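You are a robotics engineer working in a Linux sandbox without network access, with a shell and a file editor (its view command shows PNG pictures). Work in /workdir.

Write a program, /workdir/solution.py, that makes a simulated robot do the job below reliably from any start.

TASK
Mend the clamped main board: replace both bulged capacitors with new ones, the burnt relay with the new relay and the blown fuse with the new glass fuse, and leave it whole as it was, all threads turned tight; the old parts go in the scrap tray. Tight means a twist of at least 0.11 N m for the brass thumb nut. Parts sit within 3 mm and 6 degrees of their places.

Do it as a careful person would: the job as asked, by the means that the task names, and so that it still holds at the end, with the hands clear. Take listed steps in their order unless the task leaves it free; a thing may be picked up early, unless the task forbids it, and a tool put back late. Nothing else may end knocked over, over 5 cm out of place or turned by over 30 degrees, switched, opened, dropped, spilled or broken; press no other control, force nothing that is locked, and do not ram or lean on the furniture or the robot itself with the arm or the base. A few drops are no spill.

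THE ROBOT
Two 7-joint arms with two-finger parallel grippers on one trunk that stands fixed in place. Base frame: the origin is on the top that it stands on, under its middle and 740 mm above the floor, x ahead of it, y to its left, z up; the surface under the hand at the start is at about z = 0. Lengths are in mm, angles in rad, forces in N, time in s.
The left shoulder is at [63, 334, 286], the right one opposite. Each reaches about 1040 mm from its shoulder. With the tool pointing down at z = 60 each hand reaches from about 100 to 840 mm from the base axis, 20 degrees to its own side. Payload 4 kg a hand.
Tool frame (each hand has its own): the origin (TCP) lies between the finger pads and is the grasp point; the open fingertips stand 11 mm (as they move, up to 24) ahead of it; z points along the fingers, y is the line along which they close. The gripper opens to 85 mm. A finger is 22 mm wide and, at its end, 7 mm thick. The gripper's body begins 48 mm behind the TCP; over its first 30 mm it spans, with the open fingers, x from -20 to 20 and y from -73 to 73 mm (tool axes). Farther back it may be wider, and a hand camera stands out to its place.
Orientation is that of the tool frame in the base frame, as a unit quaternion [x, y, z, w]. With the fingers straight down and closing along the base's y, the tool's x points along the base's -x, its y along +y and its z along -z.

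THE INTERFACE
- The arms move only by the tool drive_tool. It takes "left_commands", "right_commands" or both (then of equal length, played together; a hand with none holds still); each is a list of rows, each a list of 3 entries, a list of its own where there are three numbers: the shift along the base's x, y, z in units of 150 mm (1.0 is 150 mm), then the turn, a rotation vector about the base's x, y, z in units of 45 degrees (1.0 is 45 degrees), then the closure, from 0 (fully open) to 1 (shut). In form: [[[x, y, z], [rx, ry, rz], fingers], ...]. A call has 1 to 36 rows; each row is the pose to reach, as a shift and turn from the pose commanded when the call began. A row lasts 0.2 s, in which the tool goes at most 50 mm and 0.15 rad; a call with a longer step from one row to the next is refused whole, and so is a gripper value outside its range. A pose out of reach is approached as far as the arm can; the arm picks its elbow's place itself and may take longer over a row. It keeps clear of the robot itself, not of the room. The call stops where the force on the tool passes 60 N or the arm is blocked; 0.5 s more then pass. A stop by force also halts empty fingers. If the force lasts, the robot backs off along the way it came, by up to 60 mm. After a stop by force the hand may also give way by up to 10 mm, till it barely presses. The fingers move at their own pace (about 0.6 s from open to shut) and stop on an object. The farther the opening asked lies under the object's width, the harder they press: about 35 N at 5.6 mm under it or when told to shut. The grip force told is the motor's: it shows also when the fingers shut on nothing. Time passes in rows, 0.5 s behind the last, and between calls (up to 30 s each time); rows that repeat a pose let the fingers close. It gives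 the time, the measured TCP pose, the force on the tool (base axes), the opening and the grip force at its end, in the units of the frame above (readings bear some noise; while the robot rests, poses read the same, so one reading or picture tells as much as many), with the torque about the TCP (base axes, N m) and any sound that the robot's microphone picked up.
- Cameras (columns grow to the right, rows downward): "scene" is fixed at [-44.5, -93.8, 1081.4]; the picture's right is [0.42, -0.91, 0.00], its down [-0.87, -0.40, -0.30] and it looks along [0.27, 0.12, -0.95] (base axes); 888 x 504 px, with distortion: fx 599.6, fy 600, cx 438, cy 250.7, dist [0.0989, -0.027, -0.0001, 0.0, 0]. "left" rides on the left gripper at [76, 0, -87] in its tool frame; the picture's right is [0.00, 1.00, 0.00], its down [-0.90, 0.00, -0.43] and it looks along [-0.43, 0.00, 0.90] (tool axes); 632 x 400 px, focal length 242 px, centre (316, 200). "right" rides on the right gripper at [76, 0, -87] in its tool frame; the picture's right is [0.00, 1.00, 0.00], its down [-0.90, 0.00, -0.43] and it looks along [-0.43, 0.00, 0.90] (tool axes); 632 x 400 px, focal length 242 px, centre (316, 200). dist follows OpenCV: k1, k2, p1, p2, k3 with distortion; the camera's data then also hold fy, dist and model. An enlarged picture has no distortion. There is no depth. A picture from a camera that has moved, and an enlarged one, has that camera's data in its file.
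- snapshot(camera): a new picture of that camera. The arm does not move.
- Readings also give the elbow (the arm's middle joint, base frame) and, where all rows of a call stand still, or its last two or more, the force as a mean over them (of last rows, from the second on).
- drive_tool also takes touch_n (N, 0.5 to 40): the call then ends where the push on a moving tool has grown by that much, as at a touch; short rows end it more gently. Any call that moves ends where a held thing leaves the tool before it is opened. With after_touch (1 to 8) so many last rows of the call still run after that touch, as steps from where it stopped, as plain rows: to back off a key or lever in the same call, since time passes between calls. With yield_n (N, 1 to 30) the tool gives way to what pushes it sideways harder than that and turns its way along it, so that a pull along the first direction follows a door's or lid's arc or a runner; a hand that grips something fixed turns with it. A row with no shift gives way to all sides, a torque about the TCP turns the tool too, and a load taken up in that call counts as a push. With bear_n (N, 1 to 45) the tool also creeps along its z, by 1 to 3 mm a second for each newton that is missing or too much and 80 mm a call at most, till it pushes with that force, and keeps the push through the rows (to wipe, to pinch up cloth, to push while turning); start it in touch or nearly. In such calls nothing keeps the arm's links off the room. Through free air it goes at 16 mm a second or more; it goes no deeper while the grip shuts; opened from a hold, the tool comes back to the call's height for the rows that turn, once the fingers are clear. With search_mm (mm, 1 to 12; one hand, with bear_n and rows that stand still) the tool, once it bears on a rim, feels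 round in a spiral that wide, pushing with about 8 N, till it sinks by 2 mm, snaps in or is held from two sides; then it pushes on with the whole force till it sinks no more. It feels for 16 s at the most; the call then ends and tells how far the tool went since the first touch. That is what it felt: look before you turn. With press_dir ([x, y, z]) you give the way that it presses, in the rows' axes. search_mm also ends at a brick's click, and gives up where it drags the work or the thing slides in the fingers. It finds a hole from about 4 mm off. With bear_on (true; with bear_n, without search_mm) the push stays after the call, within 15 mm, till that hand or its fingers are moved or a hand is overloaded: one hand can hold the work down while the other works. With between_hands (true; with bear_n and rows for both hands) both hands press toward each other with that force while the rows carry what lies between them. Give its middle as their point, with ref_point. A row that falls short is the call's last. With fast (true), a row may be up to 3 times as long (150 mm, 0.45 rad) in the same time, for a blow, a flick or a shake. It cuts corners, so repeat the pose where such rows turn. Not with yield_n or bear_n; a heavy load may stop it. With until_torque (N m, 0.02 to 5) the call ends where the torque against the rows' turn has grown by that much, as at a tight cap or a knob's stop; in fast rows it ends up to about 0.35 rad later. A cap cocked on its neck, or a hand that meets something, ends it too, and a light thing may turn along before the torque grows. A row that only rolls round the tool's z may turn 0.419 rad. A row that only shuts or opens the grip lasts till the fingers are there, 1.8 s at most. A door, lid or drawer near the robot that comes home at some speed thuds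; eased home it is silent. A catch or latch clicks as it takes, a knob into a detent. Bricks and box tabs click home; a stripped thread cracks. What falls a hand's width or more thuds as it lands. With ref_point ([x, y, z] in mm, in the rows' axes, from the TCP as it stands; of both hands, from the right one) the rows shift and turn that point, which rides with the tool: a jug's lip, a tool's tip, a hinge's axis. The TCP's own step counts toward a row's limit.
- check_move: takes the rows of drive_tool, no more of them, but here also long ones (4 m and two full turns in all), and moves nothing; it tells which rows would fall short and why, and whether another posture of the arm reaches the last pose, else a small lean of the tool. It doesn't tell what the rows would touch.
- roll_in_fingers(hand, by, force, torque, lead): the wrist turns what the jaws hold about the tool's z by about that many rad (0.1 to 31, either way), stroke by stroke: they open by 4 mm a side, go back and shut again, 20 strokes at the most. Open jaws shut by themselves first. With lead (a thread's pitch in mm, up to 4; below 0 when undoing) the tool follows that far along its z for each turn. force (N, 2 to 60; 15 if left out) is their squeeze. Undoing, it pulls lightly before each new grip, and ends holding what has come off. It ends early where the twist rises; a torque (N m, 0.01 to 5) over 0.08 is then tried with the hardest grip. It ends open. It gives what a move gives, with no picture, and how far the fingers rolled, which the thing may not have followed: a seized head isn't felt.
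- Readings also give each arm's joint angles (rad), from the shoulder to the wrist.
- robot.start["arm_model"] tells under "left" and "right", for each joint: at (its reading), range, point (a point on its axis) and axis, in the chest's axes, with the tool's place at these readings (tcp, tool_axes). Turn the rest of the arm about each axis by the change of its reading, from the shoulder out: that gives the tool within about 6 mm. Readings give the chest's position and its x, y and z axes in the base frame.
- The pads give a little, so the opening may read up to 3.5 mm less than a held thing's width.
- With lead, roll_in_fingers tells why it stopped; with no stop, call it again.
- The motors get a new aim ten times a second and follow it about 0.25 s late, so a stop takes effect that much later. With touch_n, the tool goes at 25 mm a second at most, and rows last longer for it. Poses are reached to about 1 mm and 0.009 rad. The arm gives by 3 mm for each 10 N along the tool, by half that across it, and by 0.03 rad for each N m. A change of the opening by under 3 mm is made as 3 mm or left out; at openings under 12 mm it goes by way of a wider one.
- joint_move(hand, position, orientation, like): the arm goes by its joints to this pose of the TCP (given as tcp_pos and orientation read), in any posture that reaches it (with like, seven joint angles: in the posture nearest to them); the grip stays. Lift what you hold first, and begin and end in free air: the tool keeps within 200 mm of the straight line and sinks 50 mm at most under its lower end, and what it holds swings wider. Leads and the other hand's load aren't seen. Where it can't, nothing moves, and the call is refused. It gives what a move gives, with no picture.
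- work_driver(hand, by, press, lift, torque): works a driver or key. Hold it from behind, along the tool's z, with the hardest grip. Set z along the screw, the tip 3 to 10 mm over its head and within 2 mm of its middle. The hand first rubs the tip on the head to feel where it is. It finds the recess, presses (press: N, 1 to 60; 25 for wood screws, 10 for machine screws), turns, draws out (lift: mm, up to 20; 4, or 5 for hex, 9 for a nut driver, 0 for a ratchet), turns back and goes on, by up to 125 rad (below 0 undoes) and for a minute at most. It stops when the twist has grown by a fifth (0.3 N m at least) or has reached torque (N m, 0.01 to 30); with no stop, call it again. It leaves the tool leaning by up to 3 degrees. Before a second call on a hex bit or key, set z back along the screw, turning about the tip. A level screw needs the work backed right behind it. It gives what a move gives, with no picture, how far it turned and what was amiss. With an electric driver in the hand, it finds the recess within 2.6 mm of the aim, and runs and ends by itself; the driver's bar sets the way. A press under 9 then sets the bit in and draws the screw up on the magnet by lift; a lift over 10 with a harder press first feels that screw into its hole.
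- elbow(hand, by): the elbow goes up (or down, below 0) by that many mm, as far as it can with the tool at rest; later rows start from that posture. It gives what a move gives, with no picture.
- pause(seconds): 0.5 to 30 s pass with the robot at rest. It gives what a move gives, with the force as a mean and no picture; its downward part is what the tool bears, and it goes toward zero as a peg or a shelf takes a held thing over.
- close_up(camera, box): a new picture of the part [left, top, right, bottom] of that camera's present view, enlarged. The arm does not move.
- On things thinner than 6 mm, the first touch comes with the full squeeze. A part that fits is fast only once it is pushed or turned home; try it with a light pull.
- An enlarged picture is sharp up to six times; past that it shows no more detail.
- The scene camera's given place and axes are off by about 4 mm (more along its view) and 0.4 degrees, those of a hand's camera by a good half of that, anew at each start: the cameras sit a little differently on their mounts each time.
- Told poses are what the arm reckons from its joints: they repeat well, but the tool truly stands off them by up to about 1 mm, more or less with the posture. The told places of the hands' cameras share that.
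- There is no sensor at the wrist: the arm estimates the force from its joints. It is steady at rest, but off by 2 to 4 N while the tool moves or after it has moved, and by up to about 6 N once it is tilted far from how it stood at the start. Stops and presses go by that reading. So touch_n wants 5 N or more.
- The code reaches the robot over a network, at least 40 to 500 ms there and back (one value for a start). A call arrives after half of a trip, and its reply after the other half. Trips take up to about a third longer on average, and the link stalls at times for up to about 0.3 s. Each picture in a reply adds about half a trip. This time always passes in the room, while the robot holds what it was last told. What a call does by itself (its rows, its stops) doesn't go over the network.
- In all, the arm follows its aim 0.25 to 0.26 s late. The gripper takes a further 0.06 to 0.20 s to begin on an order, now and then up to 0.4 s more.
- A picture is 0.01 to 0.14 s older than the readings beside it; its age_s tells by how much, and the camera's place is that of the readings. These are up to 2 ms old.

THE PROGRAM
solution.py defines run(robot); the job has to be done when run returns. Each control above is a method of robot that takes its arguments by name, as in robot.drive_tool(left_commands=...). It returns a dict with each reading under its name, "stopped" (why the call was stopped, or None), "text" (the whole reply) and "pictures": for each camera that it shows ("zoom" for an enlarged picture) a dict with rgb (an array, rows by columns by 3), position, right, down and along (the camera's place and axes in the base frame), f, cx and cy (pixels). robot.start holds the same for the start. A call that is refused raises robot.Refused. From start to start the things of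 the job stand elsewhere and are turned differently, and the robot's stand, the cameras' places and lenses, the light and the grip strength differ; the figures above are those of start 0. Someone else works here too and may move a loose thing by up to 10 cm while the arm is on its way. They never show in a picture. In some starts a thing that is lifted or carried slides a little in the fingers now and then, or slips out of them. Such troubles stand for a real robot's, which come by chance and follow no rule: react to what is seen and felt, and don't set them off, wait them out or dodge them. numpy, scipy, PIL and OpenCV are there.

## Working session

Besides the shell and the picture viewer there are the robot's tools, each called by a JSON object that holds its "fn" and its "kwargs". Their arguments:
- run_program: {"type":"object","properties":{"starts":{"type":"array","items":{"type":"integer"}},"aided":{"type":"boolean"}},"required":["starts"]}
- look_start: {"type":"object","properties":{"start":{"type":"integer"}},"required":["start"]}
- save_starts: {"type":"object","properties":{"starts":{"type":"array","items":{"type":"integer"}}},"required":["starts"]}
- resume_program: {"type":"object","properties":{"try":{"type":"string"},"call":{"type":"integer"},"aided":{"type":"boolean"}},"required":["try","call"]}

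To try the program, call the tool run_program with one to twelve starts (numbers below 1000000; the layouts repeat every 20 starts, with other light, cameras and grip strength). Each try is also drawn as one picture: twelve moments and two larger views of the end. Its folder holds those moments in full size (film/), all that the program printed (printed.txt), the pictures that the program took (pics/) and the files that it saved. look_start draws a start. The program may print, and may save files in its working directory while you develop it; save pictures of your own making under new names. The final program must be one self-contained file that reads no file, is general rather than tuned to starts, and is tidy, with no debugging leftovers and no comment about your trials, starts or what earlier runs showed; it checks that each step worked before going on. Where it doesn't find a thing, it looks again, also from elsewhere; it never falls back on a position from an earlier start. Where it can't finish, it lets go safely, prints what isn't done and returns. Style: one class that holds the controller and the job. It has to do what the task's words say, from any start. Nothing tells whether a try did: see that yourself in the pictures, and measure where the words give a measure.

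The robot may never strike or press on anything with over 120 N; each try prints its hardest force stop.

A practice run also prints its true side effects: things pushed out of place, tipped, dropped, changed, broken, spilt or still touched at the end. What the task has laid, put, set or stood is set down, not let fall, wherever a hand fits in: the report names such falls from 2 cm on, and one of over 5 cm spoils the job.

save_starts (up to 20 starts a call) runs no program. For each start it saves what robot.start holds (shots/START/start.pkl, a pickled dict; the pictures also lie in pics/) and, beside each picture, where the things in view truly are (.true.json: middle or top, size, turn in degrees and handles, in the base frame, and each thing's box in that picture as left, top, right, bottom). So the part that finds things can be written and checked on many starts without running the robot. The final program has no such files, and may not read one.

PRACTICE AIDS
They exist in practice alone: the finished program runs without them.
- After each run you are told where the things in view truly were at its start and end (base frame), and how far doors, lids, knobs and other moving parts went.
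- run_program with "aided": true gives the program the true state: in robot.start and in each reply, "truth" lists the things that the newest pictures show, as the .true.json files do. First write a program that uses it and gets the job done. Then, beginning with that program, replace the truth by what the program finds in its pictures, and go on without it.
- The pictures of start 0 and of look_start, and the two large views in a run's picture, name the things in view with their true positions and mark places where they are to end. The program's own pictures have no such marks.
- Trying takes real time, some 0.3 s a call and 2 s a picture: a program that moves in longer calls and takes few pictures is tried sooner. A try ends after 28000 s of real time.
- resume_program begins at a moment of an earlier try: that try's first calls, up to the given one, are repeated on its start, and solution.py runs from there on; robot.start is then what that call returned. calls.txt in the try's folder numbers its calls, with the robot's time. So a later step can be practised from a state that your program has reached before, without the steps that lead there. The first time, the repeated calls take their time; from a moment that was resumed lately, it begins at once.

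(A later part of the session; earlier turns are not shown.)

```bash
cd /workdir && cat src/p2_vision.py; cat lg.py pr.py build.py
```

```text
    # ---------------------------------------------------------------- pictures

    @staticmethod
    def told_camera(picture):
        axes = np.c_[picture["right"], picture["down"], picture["along"]]
        return pose(picture["position"], Rotation.from_matrix(axes).as_matrix())

    @staticmethod
    def tones_of(rgb):
        """log(red / green), log(blue / green) and log(green) of each pixel."""
        red, green, blue = np.log(blur(rgb.astype(np.float32), 0.8) + 6).transpose(2, 0, 1)
        return np.dstack([red - green, blue - green, green])

    def colour_cast(self, picture):
        tones = self.tones_of(picture["rgb"])
        grey = (norm(tones[..., :2]) < 0.25) & (tones[..., 2] > 4) & (tones[..., 2] < 5.4)
        return np.float32([*np.median(tones[grey, :2], axis=0), 0])

    def view_of(self, camera, picture):
        told = self.told_camera(picture)
        return {"camera": camera, "rgb": picture["rgb"], "tones": self.tones_of(picture["rgb"]) - self.cast[camera],
                "told": told, "dist": picture.get("dist"),
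                "pose": told @ self.mount_error.get(camera, np.eye(4)),
                "focal": np.array([picture["f"], picture.get("fy", picture["f"])], float),
                "centre": np.array([picture["cx"], picture["cy"]], float)}

    def look(self, camera):
        return self.view_of(camera, self.call("snapshot", camera=camera)["pictures"][camera])

    def enlarge(self, camera, points, margin=1.15):
        """An enlarged picture of some points from where the camera stands, or None if they are out of view."""
        whole = self.view_of(camera, self.robot.start["pictures"][camera])
        if camera in OTHER:
            whole["pose"] = self.tool(camera) @ self.mount[camera] @ self.mount_error[camera]
        size = np.array(whole["rgb"].shape[1::-1], float)
        pixels = self.project(whole, points)
        middle = (pixels.min(axis=0) + pixels.max(axis=0)) / 2
        if (middle < 0).any() or (middle > size).any():
            return None
        half = size / 2 * np.clip((np.ptp(pixels, axis=0) / size).max() * margin, 1 / 6, 1)
        middle = np.clip(middle, half, size - half)
        box = [int(round(value)) for value in (*(middle - half), *(middle + half))]
        return self.view_of(camera, self.call("close_up", camera=camera, box=box)["pictures"]["zoom"])

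    @staticmethod
    def project(view, points):
        local = (np.asarray(points, float) - view["pose"][:3, 3]) @ view["pose"][:3, :3]
        flat = local[..., :2] / np.maximum(local[..., 2:], 1e-3)
        if view["dist"] is not None:
            square = np.minimum((flat ** 2).sum(axis=-1, keepdims=True), 1.5)
            flat = flat * (1 + view["dist"][0] * square + view["dist"][1] * square ** 2)
        return view["centre"] + view["focal"] * flat

    @staticmethod
    def rays(view, pixels):
        """The directions in which a camera sees some pixels."""
        flat = bent = (np.asarray(pixels, float) - view["centre"]) / view["focal"]
        for _ in range(0 if view["dist"] is None else 4):
            square = (flat ** 2).sum(axis=-1, keepdims=True)
            flat = bent / (1 + view["dist"][0] * square + view["dist"][1] * square ** 2)
        return unit(np.concatenate([flat, np.ones_like(flat[..., :1])], axis=-1) @ view["pose"][:3, :3].T)

    @staticmethod
    def coloured(tones, colour):
        """How far, from 0 to 1, some tones show a colour."""
        hue, spread, faint, full, washed = COLOURS[colour]
        along, across = np.moveaxis(tones[..., :2] @ turn("z", hue)[:2, :2].astype(np.float32), -1, 0)
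        along = along - (1.8 + spread / 8) * np.maximum(np.abs(across) - 0.03 - along * spread / 57, 0)
        along /= 1 - washed * np.clip((tones[..., 2] - 5.3) / 0.2, 0, 1)
        return np.clip((along - faint) / (full - faint), 0, 1)

    # ---------------------------------------------------------------- the board and the cameras

    def board_guesses(self, views, step=5.0):
        """Frames at which the views show the board's pattern, the likeliest first."""
        spots = lattice(np.arange(-100, 950, step), np.arange(-800, 800, step))
        local = lattice(np.arange(-220, 221, step), np.arange(-220, 221, step))
        plans = [np.max([sample(self.coloured(view["tones"], colour), self.project(view, spots + [0, 0, height]))
                         for view in views], axis=0) for colour, height, _ in BOARD_PATTERN]
        found = []
        for heading in range(0, 360, 10):
            x, y, _ = np.moveaxis(carry(turn("z", -heading), local), -1, 0)
            scores = 0
            for plan, (_, _, patches) in zip(plans, BOARD_PATTERN):
                kernel = np.zeros(x.shape, np.float32)
                for x0, x1, y0, y1, weight in patches:
                    kernel[(x > x0) & (x < x1) & (y > y0) & (y < y1)] = weight
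                scores = scores + cv2.filter2D(plan, -1, kernel, borderType=cv2.BORDER_CONSTANT)
            for _ in range(3):
                best = np.unravel_index(scores.argmax(), scores.shape)
                found.append((scores[best], shift(*spots[best]) @ turn("z", heading)))
                scores[norm(spots - spots[best]) < 150] = -np.inf
        guesses = []
        for _, frame in sorted(found, key=lambda each: -each[0]):
            if all(norm(frame[:3, 3] - other[:3, 3]) > 60 for other in guesses):
                guesses.append(frame)
        return guesses

    def dark_spots(self, view, top, step=0.4):
        """Small dark spots in the plane of a frame, in that frame."""
        xs, ys = np.arange(-100, 100, step), np.arange(-140, 140, step)
        grey = sample(view["tones"][..., 2] + 10, self.project(view, carry(top, lattice(xs, ys))))
        depth = blur(cv2.morphologyEx(grey, cv2.MORPH_BLACKHAT, np.ones((13, 13))), 2)
        sharp = blur(grey, 5) - blur(grey, 2)
        rows, columns = np.nonzero((sharp == cv2.dilate(sharp, np.ones((9, 9)))) & (sharp > 0.06) & (depth > 0.2))
        near = np.arange(-5, 6)
        spots = []
        for row, column in zip(rows, columns):
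            weights = np.maximum(sharp[row - 5:row + 6, column - 5:column + 6] - 0.3 * sharp[row, column], 0)
            if weights.shape == (11, 11):
                offset = np.array([near @ weights.sum(axis=1), near @ weights.sum(axis=0)]) / weights.sum()
                spots.append((xs[row], ys[column]) + step * offset)
        return np.reshape(spots, (-1, 2))

    @staticmethod
    def grow_grid(spots, seed):
        """The spots that form a square grid with the seed, and their places in it."""
        around = spots[np.argsort(norm(spots - seed))[1:5]] - seed
        if np.abs(norm(around / DOT_PITCH) - 1).max() > 0.3 or norm(around.sum(axis=0)) > 1.5:
            return spots[:0], spots[:0]
        across = around[np.argmax(around[:, 0])]
        along = around[np.argmax(around @ (-across[1], across[0]))]
        places = (spots - seed) @ np.linalg.pinv([across, along])
        for reach in (1, 2, 4, 7, 12, 21):
            fits = (norm(places - places.round()) < 0.16) & (np.abs(places).max(axis=1) < reach + 0.5)
            mapping = cv2.findHomography(spots[fits], places[fits].round())[0] if fits.sum() > 6 else None
            if mapping is None:
                return spots[:0], spots[:0]
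            places = cv2.perspectiveTransform(spots[None], mapping)[0]
        fits = norm(places - places.round()) < 0.09
        return spots[fits], places[fits].round()

    def read_dots(self, view, cover):
        """The dots of a cover that lies about there: their points on it and their pixels; None if too few show."""
        height = BODIES["cover"][3]
        top = cover @ shift(z=height)
        spots = self.dark_spots(view, top) if view else ()
        if len(spots) < 30:
            return None
        spots, places = max((self.grow_grid(spots, seed) for seed in spots[np.argsort(norm(spots))[:150:3]]),
                            key=lambda grid: len(grid[0]))
        best = (29, None, None)
        for places in (places, places @ [[0, 1], [-1, 0]]):
            for corner in product(range(-21, 2), repeat=2):
                points = (places - corner - (2.5, 10)) * DOT_PITCH
                inside = (np.abs(points) < DOT_PITCH * (3, 10.5)).all(axis=1)
                if inside.sum() > best[0]:
                    points = points * np.sign((points * spots)[inside].sum())
                    score = inside.sum() - norm((points - spots)[inside]).mean() / 500
                    best = max(best, (score, points[inside], spots[inside]), key=lambda each: each[0])
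        _, points, spots = best
        if points is None:
            return None
        return np.c_[points, np.full(len(points), height)], self.project(view, carry(top, np.c_[spots, 0 * spots[:, 0]]))

    def calibrate(self, hand, sightings, cover):
        """Finds how the camera sits on its mount from (view, dots) of the cover, and returns the cover's frame."""
        spread = np.r_[[2.0] * 3, [0.004] * 3, 50, 50, 1, np.tile([0.35] * 3 + [0.0008] * 3, len(sightings))]

        def parts(values):
            values = values * spread
            return twist(values[:6]), cover @ twist([*values[6:8], 0, 0, 0, values[8]]), values[9:].reshape(-1, 6)

        def errors(values):
            mount_error, frame, wobbles = parts(values)
            misses = [(self.project({**view, "pose": view["told"] @ twist(wobble) @ mount_error}, carry(frame, points))
                       - pixels).ravel() for (view, (points, pixels)), wobble in zip(sightings, wobbles)]
            return np.concatenate([*misses, values])

        self.mount_error[hand], frame, _ = parts(least_squares(errors, np.zeros(len(spread))).x)
        return frame

    def place_leaflet(self, views):
        """Finds the leaflet that leans behind the board by its bright outline, and makes it an obstacle."""
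        half, length, lean = LEAFLET
        rim = [((0, y, z), (0, 0, inward)) for y in np.linspace(10 - half, half - 10, 24)
               for z, inward in ((0, 1), (length, -1))]
        rim += [((0, side * half, z), (0, -side, 0)) for z in np.linspace(10, length - 10, 18) for side in (1, -1)]
        points, inward = np.array(rim).swapaxes(0, 1)
        best = np.array([215.0, 0.0, 0.0])
        for band, steps, counts in ((9, (8, 10, 3), (11, 22, 8)), (5, (2, 2.5, 0.7), (6, 6, 6))):
            tries = best + np.array(list(product(*(np.arange(-count, count + 1) for count in counts)))) * steps
            feet = np.array([self.board @ shift(x, y) @ turn("z", heading) for x, y, heading in tries])
            scores = 0
            for view in views:
                bright = blur(view["tones"][..., 2], band / 7)
                inner, outer = (sample(bright, self.project(view, carry(feet @ turn("y", lean), points + step * inward)))
                                for step in (band, -band))
                scores += np.where(np.minimum(inner, outer) > 3.9, np.clip(inner - outer, -0.1, 0.25), 0).sum(axis=1)
            best, foot = tries[scores.argmax()], feet[scores.argmax()]
        self.solids["leaflet"] = [solid(foot @ turn("y", lean), -5, 8, -half - 3, half + 3, 0, length + 3),
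                                  solid(foot, 0, 193, -half - 3, half + 3, 0, 4),
                                  solid(foot, 60, 193, -half - 3, half + 3, 0, 110)]

    # ---------------------------------------------------------------- fitting shapes to pictures

    def edge_map(self, view, name, middle, softness, plain=False):
        """A view reduced to the directions of its edges and of the rise of a thing's colour, blurred by so many mm."""
        kind = kind_of(name)
        pixels = max(softness * view["focal"][0] / norm(middle - view["pose"][:3, 3]), 0.7)
        shrink, tinted = min(1, 1.5 / pixels), kind in COLOURS and name != "burnt relay"
        colour = self.coloured(view["tones"], kind) if tinted else 0 * view["tones"][..., 0]
        layers = np.dstack([view["tones"] * (1, 1, 0.6), colour]).astype(np.float32)
        layers = blur(cv2.resize(layers, None, fx=shrink, fy=shrink, interpolation=cv2.INTER_AREA), pixels * shrink)
        down, right = np.gradient(layers, axis=(0, 1))
        slopes, near = right + 1j * down, np.ones((7, 7))
        lines = (slopes[..., :3] ** 2).sum(axis=2) / (cv2.dilate(norm(slopes[..., :3]) ** 2, near) + 4e-4)
        rise = slopes[..., 3] / (cv2.dilate(np.abs(slopes[..., 3]), near) + 0.05)
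        chart = {**view, "focal": view["focal"] * shrink, "centre": (view["centre"] + 0.5) * shrink - 0.5,
                 "edges": np.dstack([lines, rise]).astype(np.complex64).view(np.float32), "tinted": tinted,
                 "kind": kind, "bits": WIREFRAMES[kind][not plain]}
        for corners in view.get("masks", ()):
            cv2.fillConvexPoly(chart["edges"], cv2.convexHull(self.project(chart, corners).round().astype(np.int32)), 0)
        return chart

    @staticmethod
    def bits_in_sight(chart, frames):
        """Pairs of a frame and a bit of edge that shows; how clearly it does, and which side has the colour."""
        points, _, lefts, rights, looks = np.split(chart["bits"], 5, axis=1)
        creased, tinted, marked = looks.T
        eyes = carry(inverse(frames), [chart["pose"][:3, 3]])[:, 0].astype(np.float32)
        left, right = (eyes @ normals.T - (points * normals).sum(axis=1) for normals in (lefts, rights))
        outline = (left > 0) != (right > 0)
        clarity = np.where(outline, 1, creased * np.clip(np.minimum(left, right) * (3 / norm(eyes))[:, None] - 0.6, 0, 1))
        which, bit = np.nonzero(clarity)
        half_x, half_y, radius, _ = BODIES[chart["kind"]]
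        under, sight = COLLAR[1] * (chart["kind"] == "nut") - points[bit, 2], eyes[which] - points[bit]
        x, y = np.abs(points[bit, :2] + sight[:, :2] * (under / np.maximum(sight[:, 2], 1e-3))[:, None]).T
        covered = np.hypot(np.maximum(x - half_x + radius, 0), np.maximum(y - half_y + radius, 0)) <= radius
        which, bit = (each[~covered | (under < 0.1)] for each in (which, bit))
        sides = np.where(outline[which, bit], tinted[bit] * np.sign(left[which, bit]), marked[bit])
        return which, bit, clarity[which, bit], sides * chart["tinted"]

    def support(self, chart, frames):
        """For each frame: the length of the thing's edges that an edge map bears out, and of those that should show."""
        if len(frames) > 400:
            return np.hstack([self.support(chart, part) for part in np.array_split(frames, 1 + len(frames) // 400)])
        which, bit, clarity, sides = self.bits_in_sight(chart, frames)
        seen = (inverse(chart["pose"]) @ frames).astype(np.float32)[which, :3]
        points, strides = (np.einsum("nij,nj->ni", seen[:, :, :3], chart["bits"][bit, at:at + 3]) for at in (0, 3))
        points += seen[:, :, 3]
        flat = points[:, :2] / points[:, 2:]
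        across = (strides[:, :2] - flat * strides[:, 2:]) @ (-1j, 1)
        lengths = np.abs(across) + 1e-6
        pixels = chart["centre"] + chart["focal"] * flat
        values = sample(chart["edges"], np.pad(pixels, ((0, 1000 - len(bit) % 1000), (0, 0))).reshape(-1, 1000, 2))
        lines, rise = values.reshape(-1, 4)[:len(bit)].view(np.complex64).T
        lines, rise = (lines * np.conj(across / lengths) ** 2).real, (rise * np.conj(across / lengths)).real
        lengths *= clarity * ((pixels > 0) & (pixels < chart["edges"].shape[1::-1])).all(axis=1)
        borne = lengths * np.where(sides, (lines + sides * rise) / 2, lines)
        return np.array([np.bincount(which, each, len(frames)) for each in (borne, lengths)])

    def merit(self, charts, frames):
        return sum((1, -0.2) @ self.support(chart, frames) for chart in charts)

    def misprint(self, view, frames):
        """For each frame of a capacitor: how badly the white print on its sleeve suits the view."""
        blue, red = self.coloured(view["tones"], "capacitor"), view["tones"][..., 0] + view["tones"][..., 2]
        points, normals = carry(frames, SLEEVE[:, :3]), SLEEVE[:, 3:6] @ frames[:, :3, :3].swapaxes(1, 2)
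        sight, pixels = view["pose"][:3, 3] - points, self.project(view, points)
        facing = np.clip((normals * unit(sight)).sum(axis=2) - 0.2, 0, 0.4)
        weights = facing[0] * sample(blue, pixels[:1])[0] + 1e-9
        white = np.clip(2 * (red - weights @ sample(red, pixels[:1])[0] / weights.sum()) - 0.9, 0, 1) * (1 - blue)
        seen = sample(blur(white.astype(np.float32), 0.8 * view["focal"][0] / norm(sight[0, 0])), pixels)
        return 2.5 * (facing * (seen - SLEEVE[:, 6]) ** 2).sum(axis=1)

    def climb(self, levels, placing, values, width):
        """Improves six values by sampling round them, on ever finer edge maps; returns their merit and them.

        Placing turns the values into a frame; each is likely to lie within 1 of zero, and within width of its best.
        """
        covariance = 0
        for level, charts in enumerate(levels):
            covariance += np.eye(6) * np.square(width * 0.45 ** level)
            for _ in range(4):
                steps = self.random.multivariate_normal(np.zeros(6), covariance, 32)
                tries = values + np.vstack([steps, -steps])
                best = tries[np.argsort(norm(tries) ** 2 - self.merit(charts, placing(tries)))[:8]] - values
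                values, covariance = values + best.mean(axis=0), 0.3 * covariance + 0.7 * best.T @ best / 8
        return self.merit(levels[-1], placing(values[None]))[0] - values @ values, values

    def best_few(self, merits, frames, count, gap):
        """The indices of the best frames that lie apart from each other."""
        kept = []
        for index in np.argsort(-merits)[:300]:
            if len(kept) < count and all(self.apart(frames[index], frames[other]) > gap for other in kept):
                kept.append(index)
        return kept

    def locate(self, views, name, starts, basis, spread, known=False):
        """A thing's pose near one of the starts, and the share of its edges that the views bear out.

        It may be shifted along and turned about the axes of the basis; spread tells how far (mm, degrees).
        If its pose is known, it takes clear signs to believe that the thing is another way round.
        """
        kind, middle = kind_of(name), middle_of(name, starts[0])
        grain = max(1, BODIES[kind][0] / 30)
        spread = np.array(spread) * [1, 1, 1, *[np.pi / 180] * 3]
        fine = np.minimum(1, grain * np.array([0.8] * 3 + [0.04] * 3) / spread)

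        def levels(views, *softnesses, plain=False):
            return [[self.edge_map(view, name, middle, grain * softness, plain) for view in views]
                    for softness in softnesses]

        def round_(start):
            return lambda values: basis @ twist(values * spread) @ inverse(basis) @ start

        rough = levels(views, *((1.2, 0.8, 0.5) if kind == "fuse" else (2.2, 1.2, 0.7)), plain=True)
        starts = np.repeat(starts, max(40, 600 // len(starts)), axis=0)
        tries = self.random.normal(0, 1.1, (len(starts), 6))
        frames = round_(starts)(tries)
        found = [(*self.climb(rough, round_(starts[index]), tries[index], 0.6), starts[index])
                 for index in self.best_few(self.merit(rough[0], frames) - norm(tries) ** 2, frames, 3, 6)]
        _, values, start = max(found, key=lambda each: each[0])
        frame = round_(start)(values)
        if len(views) > 1:
            own = [self.climb(levels([view], 1, 0.5, plain=True), lambda six: round_(frame)(six * fine), 0 * values, 1.5)
                   for view in views]
            views = [{**view, "pose": frame @ inverse(round_(frame)(six * fine)) @ view["pose"]}
                     for view, (_, six) in zip(views, own)]
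        sharp, centre = levels(views, 0.5, 0.3), shift(z=BODIES[kind][3] / 2)
        turns = centre @ np.array(LIKENESSES.get(kind, [np.eye(4)])) @ inverse(centre)
        doubts = known * np.minimum((norm(difference(np.eye(4), turns)[1]) / 0.25) ** 2, 9 if kind == "relay" else 25)
        if kind == "capacitor" and name not in self.worn:
            doubts += sum(self.misprint(view, frame @ turns) for view in views)
        found = [(self.climb(sharp, round_(start @ turns[index]), values, fine), index)
                 for index in self.best_few(self.merit(sharp[0], frame @ turns) - doubts, turns, 4, 12)]
        (_, values), index = max(found, key=lambda each: each[0][0] - doubts[each[1]])
        frame = round_(start @ turns[index])(values)
        borne, shown = sum(self.support(chart, frame[None])[:, 0] for chart in sharp[0])
        if kind == "fuse":
            frame, rims = self.along_fuse(views[0], frame)
            borne = min(borne, rims * shown)
        return frame, borne / max(shown, 20)

    def along_fuse(self, view, frame, step=0.1):
        """A fuse's pose slid along its axis till the rims of its caps meet edges; how clear the weakest rim is."""
        x, y, _ = carry(inverse(frame), view["pose"][:3, 3])
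        arcs, slides = np.arctan2(y, x) + np.linspace(-0.9, 0.9, 15), np.arange(-90, 91) * step
        ring = 3 * np.c_[np.cos(arcs), np.sin(arcs), 0 * arcs]
        rims = []
        for height in FUSE_RINGS:
            before, after = (sample(view["tones"] + np.float32(10), self.project(
                view, carry(frame, ring + np.outer(height + slides + side, UP)[:, None]))) for side in (-0.3, 0.3))
            change = (norm(after - before) * (np.minimum(before, after)[..., 2] > 10)).mean(axis=1)
            rims.append(change / (change + 0.12))
        best = np.argmax(blur(np.sum(rims, axis=0), 2)[:, 0] - np.abs(slides) / 30)
        return frame @ shift(z=slides[best]), np.min(rims, axis=0)[best]

    @staticmethod
    def resting_poses(kind):
        """The ways that a plain body can rest with its middle at the origin."""
        half_x, half_y, radius, height = BODIES[kind]
        poses = []
        for tilt, roll in product(RESTS[kind], (0, 90) if kind == "relay" else (0,)):
            upright = tilt != 90
            headings = [0] if upright and radius == half_x else range(0, 360 if kind == "nut" else 180, 15)
            if not (upright and roll):
                poses += [turn("z", heading) @ turn("x", tilt) @ turn("z", roll) @ shift(z=-height / 2)
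                          for heading in headings]
        return np.array(poses)

    def best_pose(self, views, name, middle):
        """Of all the ways that a thing may rest round a point, the one that suits the views best, and how well."""
        kind, basis = kind_of(name), shift(*middle)
        loose = basis @ self.resting_poses(kind)
        flat = np.array([shift(z=-lowest(name, frame, pins=False)) @ frame for frame in loose])
        if kind in ("tray", "foam"):
            return self.locate(views, name, flat, basis, (12, 12, 0.02, 0.02, 0.02, 8))
        found = [self.locate(views, name, loose, basis, (3, 3, 2.5, 8, 8, 8))]
        if lowest(name, found[0][0]) < 5:
            frame, share = self.locate(views, name, flat, basis, (3, 3, 0.3, 0.5, 0.5, 8))
            found.append((frame, share + 0.03))
        return max(found, key=lambda each: each[1])
"""lg.py run from to [all] : compact log"""
import sys,re,glob
f=glob.glob('runs/*'+sys.argv[1]+'*/log.txt')[-1] if not sys.argv[1].startswith('runs') else sys.argv[1]+'/log.txt'
a,b=int(sys.argv[2]),int(sys.argv[3]); pat=sys.argv[4] if len(sys.argv)>4 else None
for l in open(f):
    m=re.match(r'\[(\d+) t=(\d+) r=(\d+)\]',l)
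    if m and a<=int(m[1])<=b and (pat=='all' or (re.search(pat,l) if pat else (l[m.end():m.end()+3]!='   ' and ' pic ' not in l or 'STOP' in l or 'heard' in l))):
        l=re.sub(r'\s+',' ',l[m.end():]).replace('[ ','[').replace(' ]',']').replace('capacitor','cap')
        l=re.sub(r'STOP stopped in row (\d+) \(\w+ hand\): (.{0,42}).*?(heard.*)?$',r'STOP r\1 \2 \3',l)
        print(m[1],'t'+m[2],l.strip()[:230])
"""pr.py run... : table of presses"""
import sys,re,glob,numpy as np
np.set_printoptions(precision=1,suppress=True)
V=lambda s: np.array(s.split(),float)
for R in sys.argv[1:]:
    f=glob.glob('runs/*'+R+'*/log.txt')[-1]; rows=[]; cur=None; hold=holes=None
    for l in open(f):
        if a:=re.search(r'hold (.*) mid \[(.*?)\]',l): hold=(a[1],V(a[2]))
        if a:=re.search(r'holes \[(.*?)\]',l): holes=V(a[1])
        if a:=re.search(r'\[(\d+) .* d (\w) \d+ press_home/plug_in \[(.*?)\] F \[(.*?)\]',l):
            if cur is None: cur=[]; rows.append((a[1],a[2],hold,holes,cur))
            cur.append((V(a[3]),V(a[4]),'snap' in l))
        elif 'settle' not in l: cur=None
    print('==',R)
    for c,h,hold,holes,cur in rows:
        print(c,h,hold[0][-11:-6],hold[1][[0,2]],'at',(cur[1][0]-holes)[:2],'z',*[f"{p[2]:.1f}{'*'*s}" for p,F,s in cur[1:-1]],'F',cur[-2][1],'end',(cur[-1][0]-holes)[:2] if any(s for *_,s in cur) else '')
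"""build.py [dev.py] [state.pkl] [stop=step] [other dev files]"""
import sys,glob,base64,zlib
t=''.join(open(f).read() for f in sorted(glob.glob('src/p*.py')))
open('job.py','w').write(t)
for f in sys.argv[1:]:
    if f.endswith('.pkl'): t+='\nSTATE=%r\n'%base64.b64encode(zlib.compress(open(f,'rb').read())).decode()
    elif f.startswith('stop='): t+='\nSTOP=%r\n'%f[5:].split(',')
    else: t+='\n'+open(f).read()
open('solution.py','w').write(t)
```

```bash
cd /workdir && ls runs | tail -30 | tr '\n' ' '; python3 pr.py 016_start301 016_start307 016_start304 016_start306 2>&1 | cut -c1-170 | head -70
```

```text
011_start106 011_start107 011_start109 011_start113 011_start116 012_start2 013_start200 013_start202 013_start209 014_start201 014_start205 014_start208 014_start217 015_start220 015_start221 015_start222 015_start226 016_start300 016_start301 016_start302 016_start303 016_start304 016_start305 016_start306 016_start307 016_start308 016_start309 016_start310 016_start311 017_start321 == 016_start301
253 l w cap [ 1.9 22.8] at [1.3 1.5] z 83.5 82.8 80.8 F [-1.6  0.4 14.5] end 
264 l w cap [ 2.3 23. ] at [1.6 1.7] z 83.3 82.9 82.9 F [-3.7  1.5 19.9] end 
273 l w cap [ 2.  23.8] at [1.7 2.5] z 84.2 83.5 83.0 F [-3.2  1.5 16.4] end 
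283 l w cap [ 1.6 24.1] at [1.4 0.4] z 83.6 83.3 83.1 F [-3.4  3.1 18.1] end 
293 l w cap [ 1.7 23.4] at [1.8 1.4] z 83.4 83.3 83.2 F [-4.2  1.5 19.7] end 
302 l w cap [ 1.3 23.9] at [0.6 1.6] z 84.4 83.4 83.2 F [-3.5  0.8 19. ] end 
312 l w cap [ 1.6 23.1] at [1.5 2.2] z 83.4 82.9 82.9 F [-3.2  1.  20.1] end 
324 l w cap [ 1.6 23.6] at [-0.2  0.4] z 83.7 83.7 83.7 F [-3.4  1.3 19.4] end 
334 l w cap [ 2.  22.6] at [2.  1.1] z 83.4 83.1 82.8 F [-4.6  1.7 17.4] end 
344 l w cap [ 1.9 23.2] at [0.7 2.7] z 83.4 82.5 80.9 F [-1.3 -2.4 12.3] end 
354 l w cap [ 1.9 22.5] at [1.8 1.5] z 83.2 82.7 82.7 F [-5.8  0.1 18.5] end 
364 l w cap [ 1.4 23.3] at [1.8 1.8] z 83.5 83.2 82.8 F [-3.4  2.3 19.1] end 
374 l w cap [ 0.9 23.5] at [1.8 2.7] z 84.2 83.0 82.6 F [-3.7  0.4 20.7] end 
385 l w cap [ 1.6 22.9] at [1.4 1.5] z 83.4 82.9 82.5 F [-3.3  3.6 18.8] end 
395 l w cap [ 0.7 23.5] at [2.6 2.5] z 83.7 83.0 82.9 F [-3.3  2.1 19. ] end 
404 l w cap [ 0.9 23.8] at [0.8 2.5] z 84.2 82.9 82.3 F [-2.1  0.4 18.3] end 
414 l w cap [ 0.6 23.2] at [3.  2.9] z 83.9 83.0 82.9 F [-3.7  0.3 19.7] end 
424 l w cap [-0.  23.5] at [0.3 0.4] z 83.3 83.3 83.3 F [-4.5  1.6 18.8] end 
434 l w cap [ 1.4 22.5] at [2.7 2.6] z 83.1 82.7 82.6 F [-4.5  1.1 18.7] end 
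445 l w cap [ 0.8 23.2] at [0.9 2.9] z 83.2 82.4 80.4 F [-1.8 -0.7 12.2] end 
455 l w cap [ 1.3 23.1] at [1.7 2.8] z 82.7 82.0 82.0 F [-2.8  1.8 19.1] end 
465 l w cap [-0.  23.6] at [1.2 2.2] z 82.6 80.5 77.3* 77.2 F [-4.3  1.  22.6] end [1.4 2.5]
539 l w cap [ 1.7 23.4] at [0.7 1.5] z 83.8 83.5 82.8 F [-2.2  1.3 16.7] end 
548 l w cap [ 1.7 24. ] at [0.9 1.7] z 84.0 83.0 81.7 F [-0.9  0.4 12.5] end 
557 l w cap [ 2.  23.2] at [0.9 2.6] z 83.5 81.6 81.0 F [-3.4  0.5 15.2] end 
567 l w cap [ 1.7 23.7] at [1.1 0.7] z 83.6 81.9 78.5* 78.4 F [-4.5  4.3 22.8] end [1.4 1. ]
635 l new [ 0.4 23.5] at [0.7 0.6] z 76.5 75.0 73.1 70.2* F [-4.2  2.6 15.4] end [1.  0.8]
== 016_start307
318 l w cap [-2.1 24. ] at [0.7 2. ] z 84.0 82.9 82.8 F [-2.6  0.1 22.4] end 
327 l w cap [-2.5 25.1] at [0.9 1.7] z 84.2 83.1 83.0 F [-3.3 -0.7 21.5] end 
338 l w cap [-3.1 25.9] at [1.  3.9] z 84.4 84.0 84.0 F [-3.9  1.9 20.8] end 
348 l w cap [-1.7 23.5] at [0.3 0.6] z 83.9 82.8 80.7 77.9* F [-0.9  3.3 15.7] end [0.5 1. ]
409 l w cap [-1.9 25.1] at [0.6 1.7] z 85.1 84.3 84.2 F [-3.   1.6 18. ] end 
420 l w cap [-1.  24.1] at [0.1 1.2] z 84.2 83.8 83.7 F [-2.7  2.  19.4] end 
430 l w cap [-1.2 23.8] at [0.  1.9] z 84.2 83.7 81.6 F [-0.6 -0.9 14.6] end 
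440 l w cap [-2.2 26.1] at [-0.2  1.3] z 85.8 84.0 82.1 78.6* F [-1.9  0.1 11.5] end [0.1 1.3]
509 l new [ 0.5 27. ] at [0.6 1.1] z 79.9 78.3 77.6 F [-1.2  0.5 16.3] end 
518 l new [-0.4 28. ] at [1.  1.5] z 80.7 79.4 77.8 F [-2.2  2.1 13.2] end 
528 l new [-0.6 27.4] at [1.1 2.3] z 80.0 78.2 77.5 F [-1.2  1.1 15.8] end 
538 l new [-0.3 27. ] at [0.4 1.2] z 79.9 78.4 77.3 F [-0.7  2.5 15.4] end 
548 l new [-1.5 27.5] at [2.  1.8] z 80.2 79.6 78.9 F [-2.7  2.2 17. ] end 
557 l new [-1.6 28.2] at [-0.3  2.7] z 80.5 79.1 77.8 F [-0.6  1.8 14. ] end 
569 l new [-1.1 27.5] at [2.9 3.4] z 80.4 80.4 80.4 F [-2.2  2.7 18.9] end 
581 l new [-1.3 27.7] at [-0.5  0.3] z 80.3 80.3 80.2 F [-2.1  2.1 18.5] end 
591 l new [-0.6 27.1] at [1.7 1.2] z 80.0 79.4 77.4 F [-3.8  1.6 15.5] end 
603 l new [-1.4 27.3] at [0.3 3.6] z 79.8 78.8 77.5 F [-1.1 -0.5 15.8] end 
615 l new [-1.3 27.5] at [1.  2.3] z 79.9 78.3 77.2 F [-1.4  1.6 15.7] end 
627 l new [-1.7 28.1] at [1.4 2.2] z 80.5 79.0 77.3 74.3* F [-2.2  3.2 16. ] end [1.  2.4]
== 016_start304
258 r w cap [ 1.  22.3] at [-0.5  0.6] z 82.3 82.1 81.8 F [ 0.5 -3.  13.4] end 
269 r w cap [-0.  22.6] at [0.5 0.4] z 83.2 82.6 82.1 F [-1.2 -1.8 14.9] end 
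279 r w cap [ 0.2 22. ] at [0.3 0.5] z 82.8 81.8 80.1 F [-0.3 -4.3 12.5] end 
291 r w cap [ 0.8 21.4] at [ 0.3 -0.6] z 82.4 81.9 81.9 F [-1.2 -2.4 15.9] end 
301 r w cap [-0.8 22.1] at [ 1.1 -0.4] z 82.9 82.4 82.1 F [-1.4 -2.3 15.4] end 
310 r w cap [ 0.1 23.1] at [-1.1  0.1] z 82.9 82.9 82.9 F [ 0.7 -1.7 15. ] end 
320 r w cap [ 0.1 21.7] at [1.4 1.6] z 82.9 82.9 82.9 F [-1.4 -2.6 12.1] end 
331 r w cap [ 0.2 22.1] at [-1.2 -0.4] z 82.4 82.0 81.7 F [-0.1 -1.9 15.1] end 
341 r w cap [ 0.4 21.6] at [ 0.4 -0.4] z 82.3 81.9 81.9 F [ 1.2 -1.4 15. ] end 
353 r w cap [-0.4 22. ] at [-1.   1.1] z 82.2 81.9 81.7 F [ 2.3 -0.7 13.4] end 
363 r w cap [-0.1 22. ] at [-0.1  0. ] z 83.2 82.1 82.0 F [-0.2 -1.5 14.8] end 
375 r w cap [ 0.2 21.6] at [-0.   0.4] z 82.0 81.3 80.1 F [-0.6 -1.5 11.6] end 
384 r w cap [ 0.1 21.9] at [0.5 1.1] z 82.2 81.5 81.5 F [-2.  -1.9 13.6] end 
396 r w cap [-0.1 21.7] at [-0.  -0.7] z 82.5 82.0 81.9 F [ 0.2 -2.3 13.6] end 
408 r w cap [ 0.5 21.3] at [1.4 0.9] z 82.2 81.8 81.7 F [-1.1 -0.7 13.8] end 
419 r w cap [ 0.4 21.7] at [-0.3 -0.2] z 82.1 81.2 79.6 F [-0.7 -1.2 12. ] end 
431 r w cap [ 0.1 21.3] at [1.6 1. ] z 82.2 82.1 82.0 F [-2.8 -2.  14. ] end 
441 r w cap [ 0.2 21.3] at [-0.2 -0.6] z 81.9 81.9 81.9 F [-0.1 -1.7 15.8] end 
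451 r w cap [ 0.2 21.4] at [ 1.  -0.2] z 81.9 81.7 81.7 F [ 0.2 -3.5 13.8] end 
461 r w cap [-0.2 21.3] at [-0.4  1.4] z 81.6 81.2 79.5 F [ 1.1 -2.4 11.7] end 
```

```bash
cd /workdir && wc -l fake.py layouts.py vw.py; cat fake.py | head -80; cat layouts.py | head -40; cat vw.py; ls shots | tr '\n' ' '
```

```text
   82 fake.py
    1 layouts.py
   45 vw.py
  128 total
"""offline kinematic stand-in for checking the planner"""
import pickle,json,sys,time,numpy as np,importlib
import job; from job import *
def truth(s):
    out={}
    for c in ['scene','left','right']:
        for t in json.load(open(f'shots/{s}/pics/000_{c}.true.json'))['things']:
            out[(t['name'],tuple(t.get('centre',t.get('top'))))]=t
    if s==12:
        for t in truth(32): out[(t['name'],tuple(t.get('centre',t.get('top'))))]=t
    return list(out.values())
class Fake:
    class Refused(Exception): pass
    def __init__(f,s):
        f.start=pickle.load(open(f'shots/{s}/start.pkl','rb')); f.q={h:np.array(f.start[h+'_joint angles']) for h in OTHER}; f.op={h:85. for h in OTHER}; f.t=0; f.want=0; f.n=0; f.low=[]
    def reply(f):
        r={'stopped':None,'text':'heard: snap','t':f.t}; f.n+=1
        for h in OTHER:
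            T=f.m.forward(h,f.q[h][None])[0][0]
            r.update({h+'_tcp_pos':T[:3,3].tolist(),h+'_orientation':Rotation.from_matrix(T[:3,:3]).as_quat().tolist(),h+'_joint angles':f.q[h].tolist(),h+'_opening':f.op[h],h+'_wrist_force':[0,0,0]})
        return r
    def joint_move(f,hand,position,orientation,like):
        f.t+=0.8+np.abs(f.q[hand]-like).max()/.35; f.q[hand]=np.array(like); return f.reply()
    def drive_tool(f,left_commands=None,right_commands=None,**kw):
        h=LEFT if left_commands else RIGHT; rows=left_commands or right_commands
        T=f.m.forward(h,f.q[h][None])[0][0]
        for d,r,c in rows:
            G=pose(T[:3,3]+np.array(d)*150,Rotation.from_rotvec(np.array(r)*np.pi/4).as_matrix()@T[:3,:3])
            q,e=f.m.converge(h,f.q[h][None],G[None],4); f.q[h]=q[0]
            if e[0]<0.03: print('   !! poor ease',h,e,q.round(2))
        w=85*(1-c); f.op[h]=w if w>0 else (f.op[h] if f.m.held[h] else f.want); f.t+=.2*len(rows)+.7
        return f.reply()
def leaflet_solid(c,yaw):
    F=shift(c[0],c[1])@turn('z',yaw+90)@shift(x=-96.5)
    return [solid(F@turn('y',27),0,8,-210,210,0,298),solid(F,60,193,-210,210,0,110)]
class Sim(Mender):
    def close_on(s,hand,name,frame,width): s.robot.want=width-1.5; return super().close_on(hand,name,frame,width)
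    def glance(s,hand,name): return True
    def measure_hold(s,hand): pass
    def sight_in_hand(s,looker,holder): return s.tool(holder)@s.held[holder][1]
    def tray_spots(s,hand): return [(0,carry(s.tray,(x,y,4))) for x,y in ((-30,-15),(30,-15))]
    def setup(s,n,rng):
        tr=truth(n); g=lambda k:[t for t in tr if t['name']==k]
        c=g('shield cover')[0]['centre']; s.furnish(shift(c[0],c[1])); B=s.board
        L=g('main board leaflet')[0]; s.solids['leaflet']=leaflet_solid(L['centre'],L['yaw'])
        s.tray=B@shift(130,250)
        s.solids['tray']=[solid(s.tray,*b) for b in [(-75,75,-60,60,0,4),(-75,-71,-60,60,0,28),(71,75,-60,60,0,28),(-75,75,-60,-56,0,28),(-75,75,56,60,0,28)]]
        s.solids['foam']=[solid(B,-69,148,-289,-236,0,20)]
        s.things['new fuse']=B@shift(-46,-260,31)@turn('x',90)@shift(z=-16)
        s.news=[]
        for nm,t in list(zip(['first new capacitor','second new capacitor'],g('filter capacitor')))+[('new relay',t) for t in g('relay')]:
            h=BODIES[kind_of(nm)][3]
            a=t['yaw']+180
            s.things[nm]=shift(*t['centre'])@turn('z',a)@turn('y',90)@turn('z',90 if 'relay' in nm else rng.uniform(0,360))@shift(z=-h/2+3); s.news.append(nm)
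def trial(n,seed=0):
    f=Fake(n); m=Sim(f); f.m=m; m.now.update(f.reply()); m.setup(n,np.random.default_rng(seed+n*100)); log=[]
    def step(tag,fn):
        t0=time.time(); t=f.t
        try: fn(); log.append(f'{tag}:{f.t-t:.0f}/{time.time()-t0:.0f}')
        except RuntimeError as e: log.append(f'{tag}:FAIL({e})'); m.held={LEFT:None,RIGHT:None}
    def out(name):
        k=kind_of(name); m.take(RIGHT,name,lambda fr:m.top_grips(name,fr,TOP_GRIP[k]),2*BODIES[k][0]); m.scrap(RIGHT)
    def ins(name,seat):
        m.fetch(name); m.work_with(RIGHT); m.put(RIGHT,[(0,m.seats[seat])])
    step('n1',lambda:m.take_nut_off('left nut')); step('n2',lambda:m.take_nut_off('right nut')); step('cv',m.take_cover_off)
    for nm,seat in zip(['first new capacitor','second new capacitor','new relay'],['left capacitor','right capacitor','relay']):
        step('out',lambda:out(seat))
        if nm in m.things: step('in',lambda:ins(nm,seat))
    def fo():
        for h in (LEFT,RIGHT):
            if m.can_take(h,'fuse',m.fuse_grips(m.things['fuse']),15,['clips']): break
        log.append(h[0]); m.take(h,'fuse',m.fuse_grips,6.3,['clips']); m.scrap(h)
    def fi():
        for h in (LEFT,RIGHT):
            if m.can_take(h,'fuse',m.fuse_grips(m.seats['fuse']),15,['clips']) and m.can_take(h,'new fuse',m.fuse_grips(m.things['new fuse']),15): break
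        log.append(h[0]); m.take(h,'new fuse',m.fuse_grips,6.3); S=m.seats['fuse']; c=shift(*middle_of('fuse',S))
        F=m.tool(h)@m.held[h][1]; F=shift(*(middle_of('fuse',S)-middle_of('fuse',F)))@F
        m.put(h,[(0,c@turn('z',a)@inverse(c)@F) for a in (0,180)],['clips'])
    step('fo',fo); step('fi',fi)
    print(n,f'T={f.t:.0f} calls={f.n}',' '.join(log),flush=True)
LAYOUTS={0: {'c': [240.0, 30.0], 'leaf': ([516.0, -33.0], -98.0), 'parts': [('capacitor', [309.0, -311.0, 11.0], 36.0), ('capacitor', [134.0, -269.0, 11.0], 42.0), ('relay', [196.0, -131.0, 7.0], 106.0)]}, 1: {'c': [290.0, 130.0], 'leaf': ([620.0, 28.0], -88.0), 'parts': [('capacitor', [469.0, -77.0, 11.0], 155.0), ('capacitor', [158.0, -30.0, 11.0], 28.0), ('relay', [377.0, -66.0, 7.0], -126.0)]}, 2: {'c': [190.0, 80.0], 'leaf': ([497.0, 15.0], -82.0), 'parts': [('capacitor', [318.0, -220.0, 11.0], -88.0), ('capacitor', [88.0, -160.0, 11.0], 125.0), ('relay', [100.0, -61.0, 7.0], -79.0)]}, 3: {'c': [240.0, 80.0], 'leaf': ([537.0, -10.0], -91.0), 'parts': [('capacitor', [126.0, -8.0, 11.0], -33.0), ('capacitor', [108.0, -70.0, 11.0], -129.0), ('relay', [292.0, -261.0, 7.0], -105.0)]}, 4: {'c': [240.0, 30.0], 'leaf': ([526.0, -18.0], -95.0), 'parts': [('capacitor', [153.0, -261.0, 11.0], -93.0), ('capacitor', [206.0, -302.0, 11.0], -117.0), ('relay', [446.0, -269.0, 7.0], -130.0)]}, 5: {'c': [290.0, 30.0], 'leaf': ([571.0, -23.0], -89.0), 'parts': [('capacitor', [363.0, -184.0, 11.0], -17.0), ('capacitor', [470.0, -280.0, 11.0], -177.0), ('relay', [157.0, 39.0, 7.0], 165.0)]}, 6: {'c': [290.0, 80.0], 'leaf': ([621.0, 4.0], -90.0), 'parts': [('capacitor', [486.0, -91.0, 11.0], -89.0), ('capacitor', [292.0, -101.0, 11.0], 111.0), ('relay', [345.0, -103.0, 7.0], -6.0)]}, 7: {'c': [290.0, 180.0], 'leaf': ([584.0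, 40.0], -84.0), 'parts': [('capacitor', [164.0, -2.0, 11.0], 85.0), ('capacitor', [196.0, -154.0, 11.0], -27.0), ('relay', [202.0, 115.0, 7.0], 118.0)]}, 8: {'c': [240.0, 30.0], 'leaf': ([571.0, 22.0], -91.0), 'parts': [('capacitor', [323.0, -180.0, 11.0], -144.0), ('capacitor', [155.0, -75.0, 11.0], 76.0), ('relay', [416.0, -70.0, 7.0], -116.0)]}, 9: {'c': [190.0, 30.0], 'leaf': ([519.0, -30.0], -90.0), 'parts': [('capacitor', [124.0, -136.0, 11.0], -28.0), ('capacitor', [386.0, -262.0, 11.0], 127.0), ('relay', [83.0, 21.0, 7.0], -80.0)]}, 10: {'c': [240.0, 30.0], 'leaf': ([558.0, -33.0], -93.0), 'parts': [('capacitor', [312.0, -290.0, 11.0], -105.0), ('capacitor', [124.0, -99.0, 11.0], 81.0), ('relay', [409.0, -68.0, 7.0], 176.0)]}, 11: {'c': [240.0, 80.0], 'leaf': ([498.0, -1.0], -88.0), 'parts': [('capacitor', [136.0, -248.0, 11.0], -88.0), ('capacitor', [190.0, -233.0, 11.0], 123.0), ('relay', [103.0, 14.0, 7.0], 128.0)]}, 12: {'c': [190.0, 80.0], 'leaf': ([468.0, 25.0], -78.0), 'parts': [('capacitor', [107.0, -146.0, 11.0], -156.0), ('relay', [98.0, -234.0, 7.0], 35.0), ('capacitor', [65, -68, 11], 0)]}, 13: {'c': [240.0, 30.0], 'leaf': ([572.0, 84.0], -91.0), 'parts': [('capacitor', [445.0, -247.0, 11.0], 5.0), ('capacitor', [292.0, -190.0, 11.0], 88.0), ('relay', [195.0, -126.0, 7.0], -63.0)]}, 14: {'c': [290.0, 30.0], 'leaf': ([619.0, -44.0], -89.0), 'parts': [('capacitor', [469.0, -59.0, 11.0], -22.0), ('capacitor', [182.0, -246.0, 11.0], -144.0), ('relay', [327.0, -172.0, 7.0], -65.0)]}, 15: {'c': [190.0, 130.0], 'leaf': ([482.0, 49.0], -81.0), 'parts': [('capacitor', [55.0, 119.0, 11.0], -136.0), ('capacitor', [315.0, -203.0, 11.0], 150.0), ('relay', [156.0, -194.0, 7.0], -22.0)]}, 16: {'c': [240.0, 30.0], 'leaf': ([538.0, -14.0], -89.0), 'parts': [('capacitor',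 [293.0, -137.0, 14.0], -42.0), ('capacitor', [98.0, -122.0, 11.0], 121.0), ('relay', [445.0, -269.0, 7.0], 122.0)]}, 17: {'c': [290.0, 80.0], 'leaf': ([619.0, 35.0], -90.0), 'parts': [('capacitor', [156.0, 39.0, 11.0], 135.0), ('capacitor', [478.0, -73.0, 11.0], 29.0), ('relay', [295.0, -223.0, 7.0], 172.0)]}, 18: {'c': [290.0, 130.0], 'leaf': ([541.0, 60.0], -89.0), 'parts': [('capacitor', [297.0, -73.0, 11.0], -41.0), ('capacitor', [211.0, -1.0, 11.0], -93.0), ('relay', [173.0, 71.0, 7.0], -83.0)]}, 19: {'c': [290.0, 80.0], 'leaf': ([588.0, -60.0], -82.0), 'parts': [('capacitor', [155.0, 56.0, 11.0], 165.0), ('capacitor', [207.0, -114.0, 11.0], -78.0), ('relay', [248.0, -268.0, 7.0], -167.0)]}}
import pickle,cv2,numpy as np,glob,json,os
from job import *
np.set_printoptions(precision=2,suppress=True,linewidth=200)
def mender(folder):
    class R: start=pickle.load(open('shots/0/start.pkl','rb'))
    m=Mender(R)
    for c in m.cast:
        m.cast[c]=m.colour_cast({'rgb':cv2.imread(f'{folder}/pics/000_{c}.png')[...,::-1]}) if os.path.exists(f'{folder}/pics/000_{c}.png') else m.cast[c]*0
    return m
def load(n,m=None):
    n=n[:-4] if n.endswith(('.png','.pkl')) else n
    m=m or mender(os.path.dirname(n))
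    d=pickle.load(open(n+'.pkl','rb')); d['rgb']=cv2.imread(n+'.png')[...,::-1].copy(); d['name']=n; d['tones']=m.tones_of(d['rgb'])-m.cast[d['camera']]; return d
def plane(v,F,u0,u1,w0,w1,res,step=10,gain=1):
    U,W=np.meshgrid(np.arange(u0,u1,res),np.arange(w0,w1,res)); uv=Mender.project(v,carry(F,np.stack([U,W,0*U],-1))).astype(np.float32)
    im=cv2.remap(v['rgb'],uv[...,0],uv[...,1],1); im=np.clip(im.astype(float)*gain,0,255).astype(np.uint8); o=im.copy()
    for k in range(-(-u0//step)*step,u1,step): c=int((k-u0)/res); cv2.line(o,(c,0),(c,9999),(0,255,255),1); cv2.putText(im,str(k),(c,10),0,.33,(255,255,0))
    for k in range(-(-w0//step)*step,w1,step): c=int((k-w0)/res); cv2.line(o,(0,c),(9999,c),(0,255,255),1); cv2.putText(im,str(k),(0,c),0,.33,(255,255,0))
    return cv2.addWeighted(im,.8,o,.2,0)
def grid(ims,cols,out='v/a.png',scale=1):
    h=max(i.shape[0] for i in ims); w=max(i.shape[1] for i in ims); o=np.zeros((-(-len(ims)//cols)*h,cols*w,3),np.uint8)
    for k,i in enumerate(ims): o[k//cols*h:k//cols*h+i.shape[0],k%cols*w:k%cols*w+i.shape[1]]=i
    if scale!=1: o=cv2.resize(o,None,fx=scale,fy=scale,interpolation=cv2.INTER_AREA)
    cv2.imwrite(out,o[...,::-1])
def dots(im,px,col=(0,255,0),r=1):
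    for u in np.reshape(px,(-1,2)): cv2.circle(im,(int(u[0]*16),int(u[1]*16)),r*16,col,-1,cv2.LINE_AA,4)
    return im
def overlay(m,v,kind,F,crop=None,gain=1):
    im=np.clip(v['rgb']*float(gain),0,255).astype(np.uint8).copy(); P,n,s=m.edges_of(v,kind,F); u=m.project(v,carry(F,P)); dots(im,u)
    dots(im,m.project(v,carry(F,[(0,0,-6)])),(255,0,0),3); dots(im,m.project(v,carry(F,[(-BODIES[kind][0],0,BODIES[kind][3])])),(255,0,255),3)
    if crop:
        c=(u.min(0)+u.max(0))/2; r=max(np.ptp(u,axis=0).max()*.62,10); M=np.array([[crop/2/r,0,crop/2-c[0]*crop/2/r],[0,crop/2/r,crop/2-c[1]*crop/2/r]])
        im=cv2.warpAffine(im,M,(crop,crop),flags=cv2.INTER_LINEAR)
    return im
def calibrated(f):
    m=mender(f)
    for h in OTHER:
        V=[load(x,m) for x in sorted(glob.glob(f+f'/v*cal_{h}.png'))]
        if V: G=V[0]['board']@shift(z=COVER_TOP-47.5); m.found=m.calibrate(h,[(v,m.read_dots(v,G)) for v in V],G)
    return m
def loadc(x,m): v=load(x,m); v['pose']=v['told']@m.mount_error.get(v['camera'],np.eye(4)); return v
def text(im,s): cv2.putText(im,s,(3,12),0,.42,(255,255,0)); return im
def compare(m,v,kind,F,size=150,mid=None):
    eye,rays,col,cnt=m.patch(v,kind,middle_of(kind,F) if mid is None else mid); r=m.render(kind,F,eye,rays)
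    return cv2.resize((np.dstack([r,col,col*0+(1-cnt)*.5])*255).astype(np.uint8),(size,size))
0 1 10 1000 1001 11 12 13 14 15 16 17 18 19 2 20 21 22 23 24 25 26 27 28 29 3 32 35 38 4 40 41 42 5 50012 50015 6 7 8 9 
```

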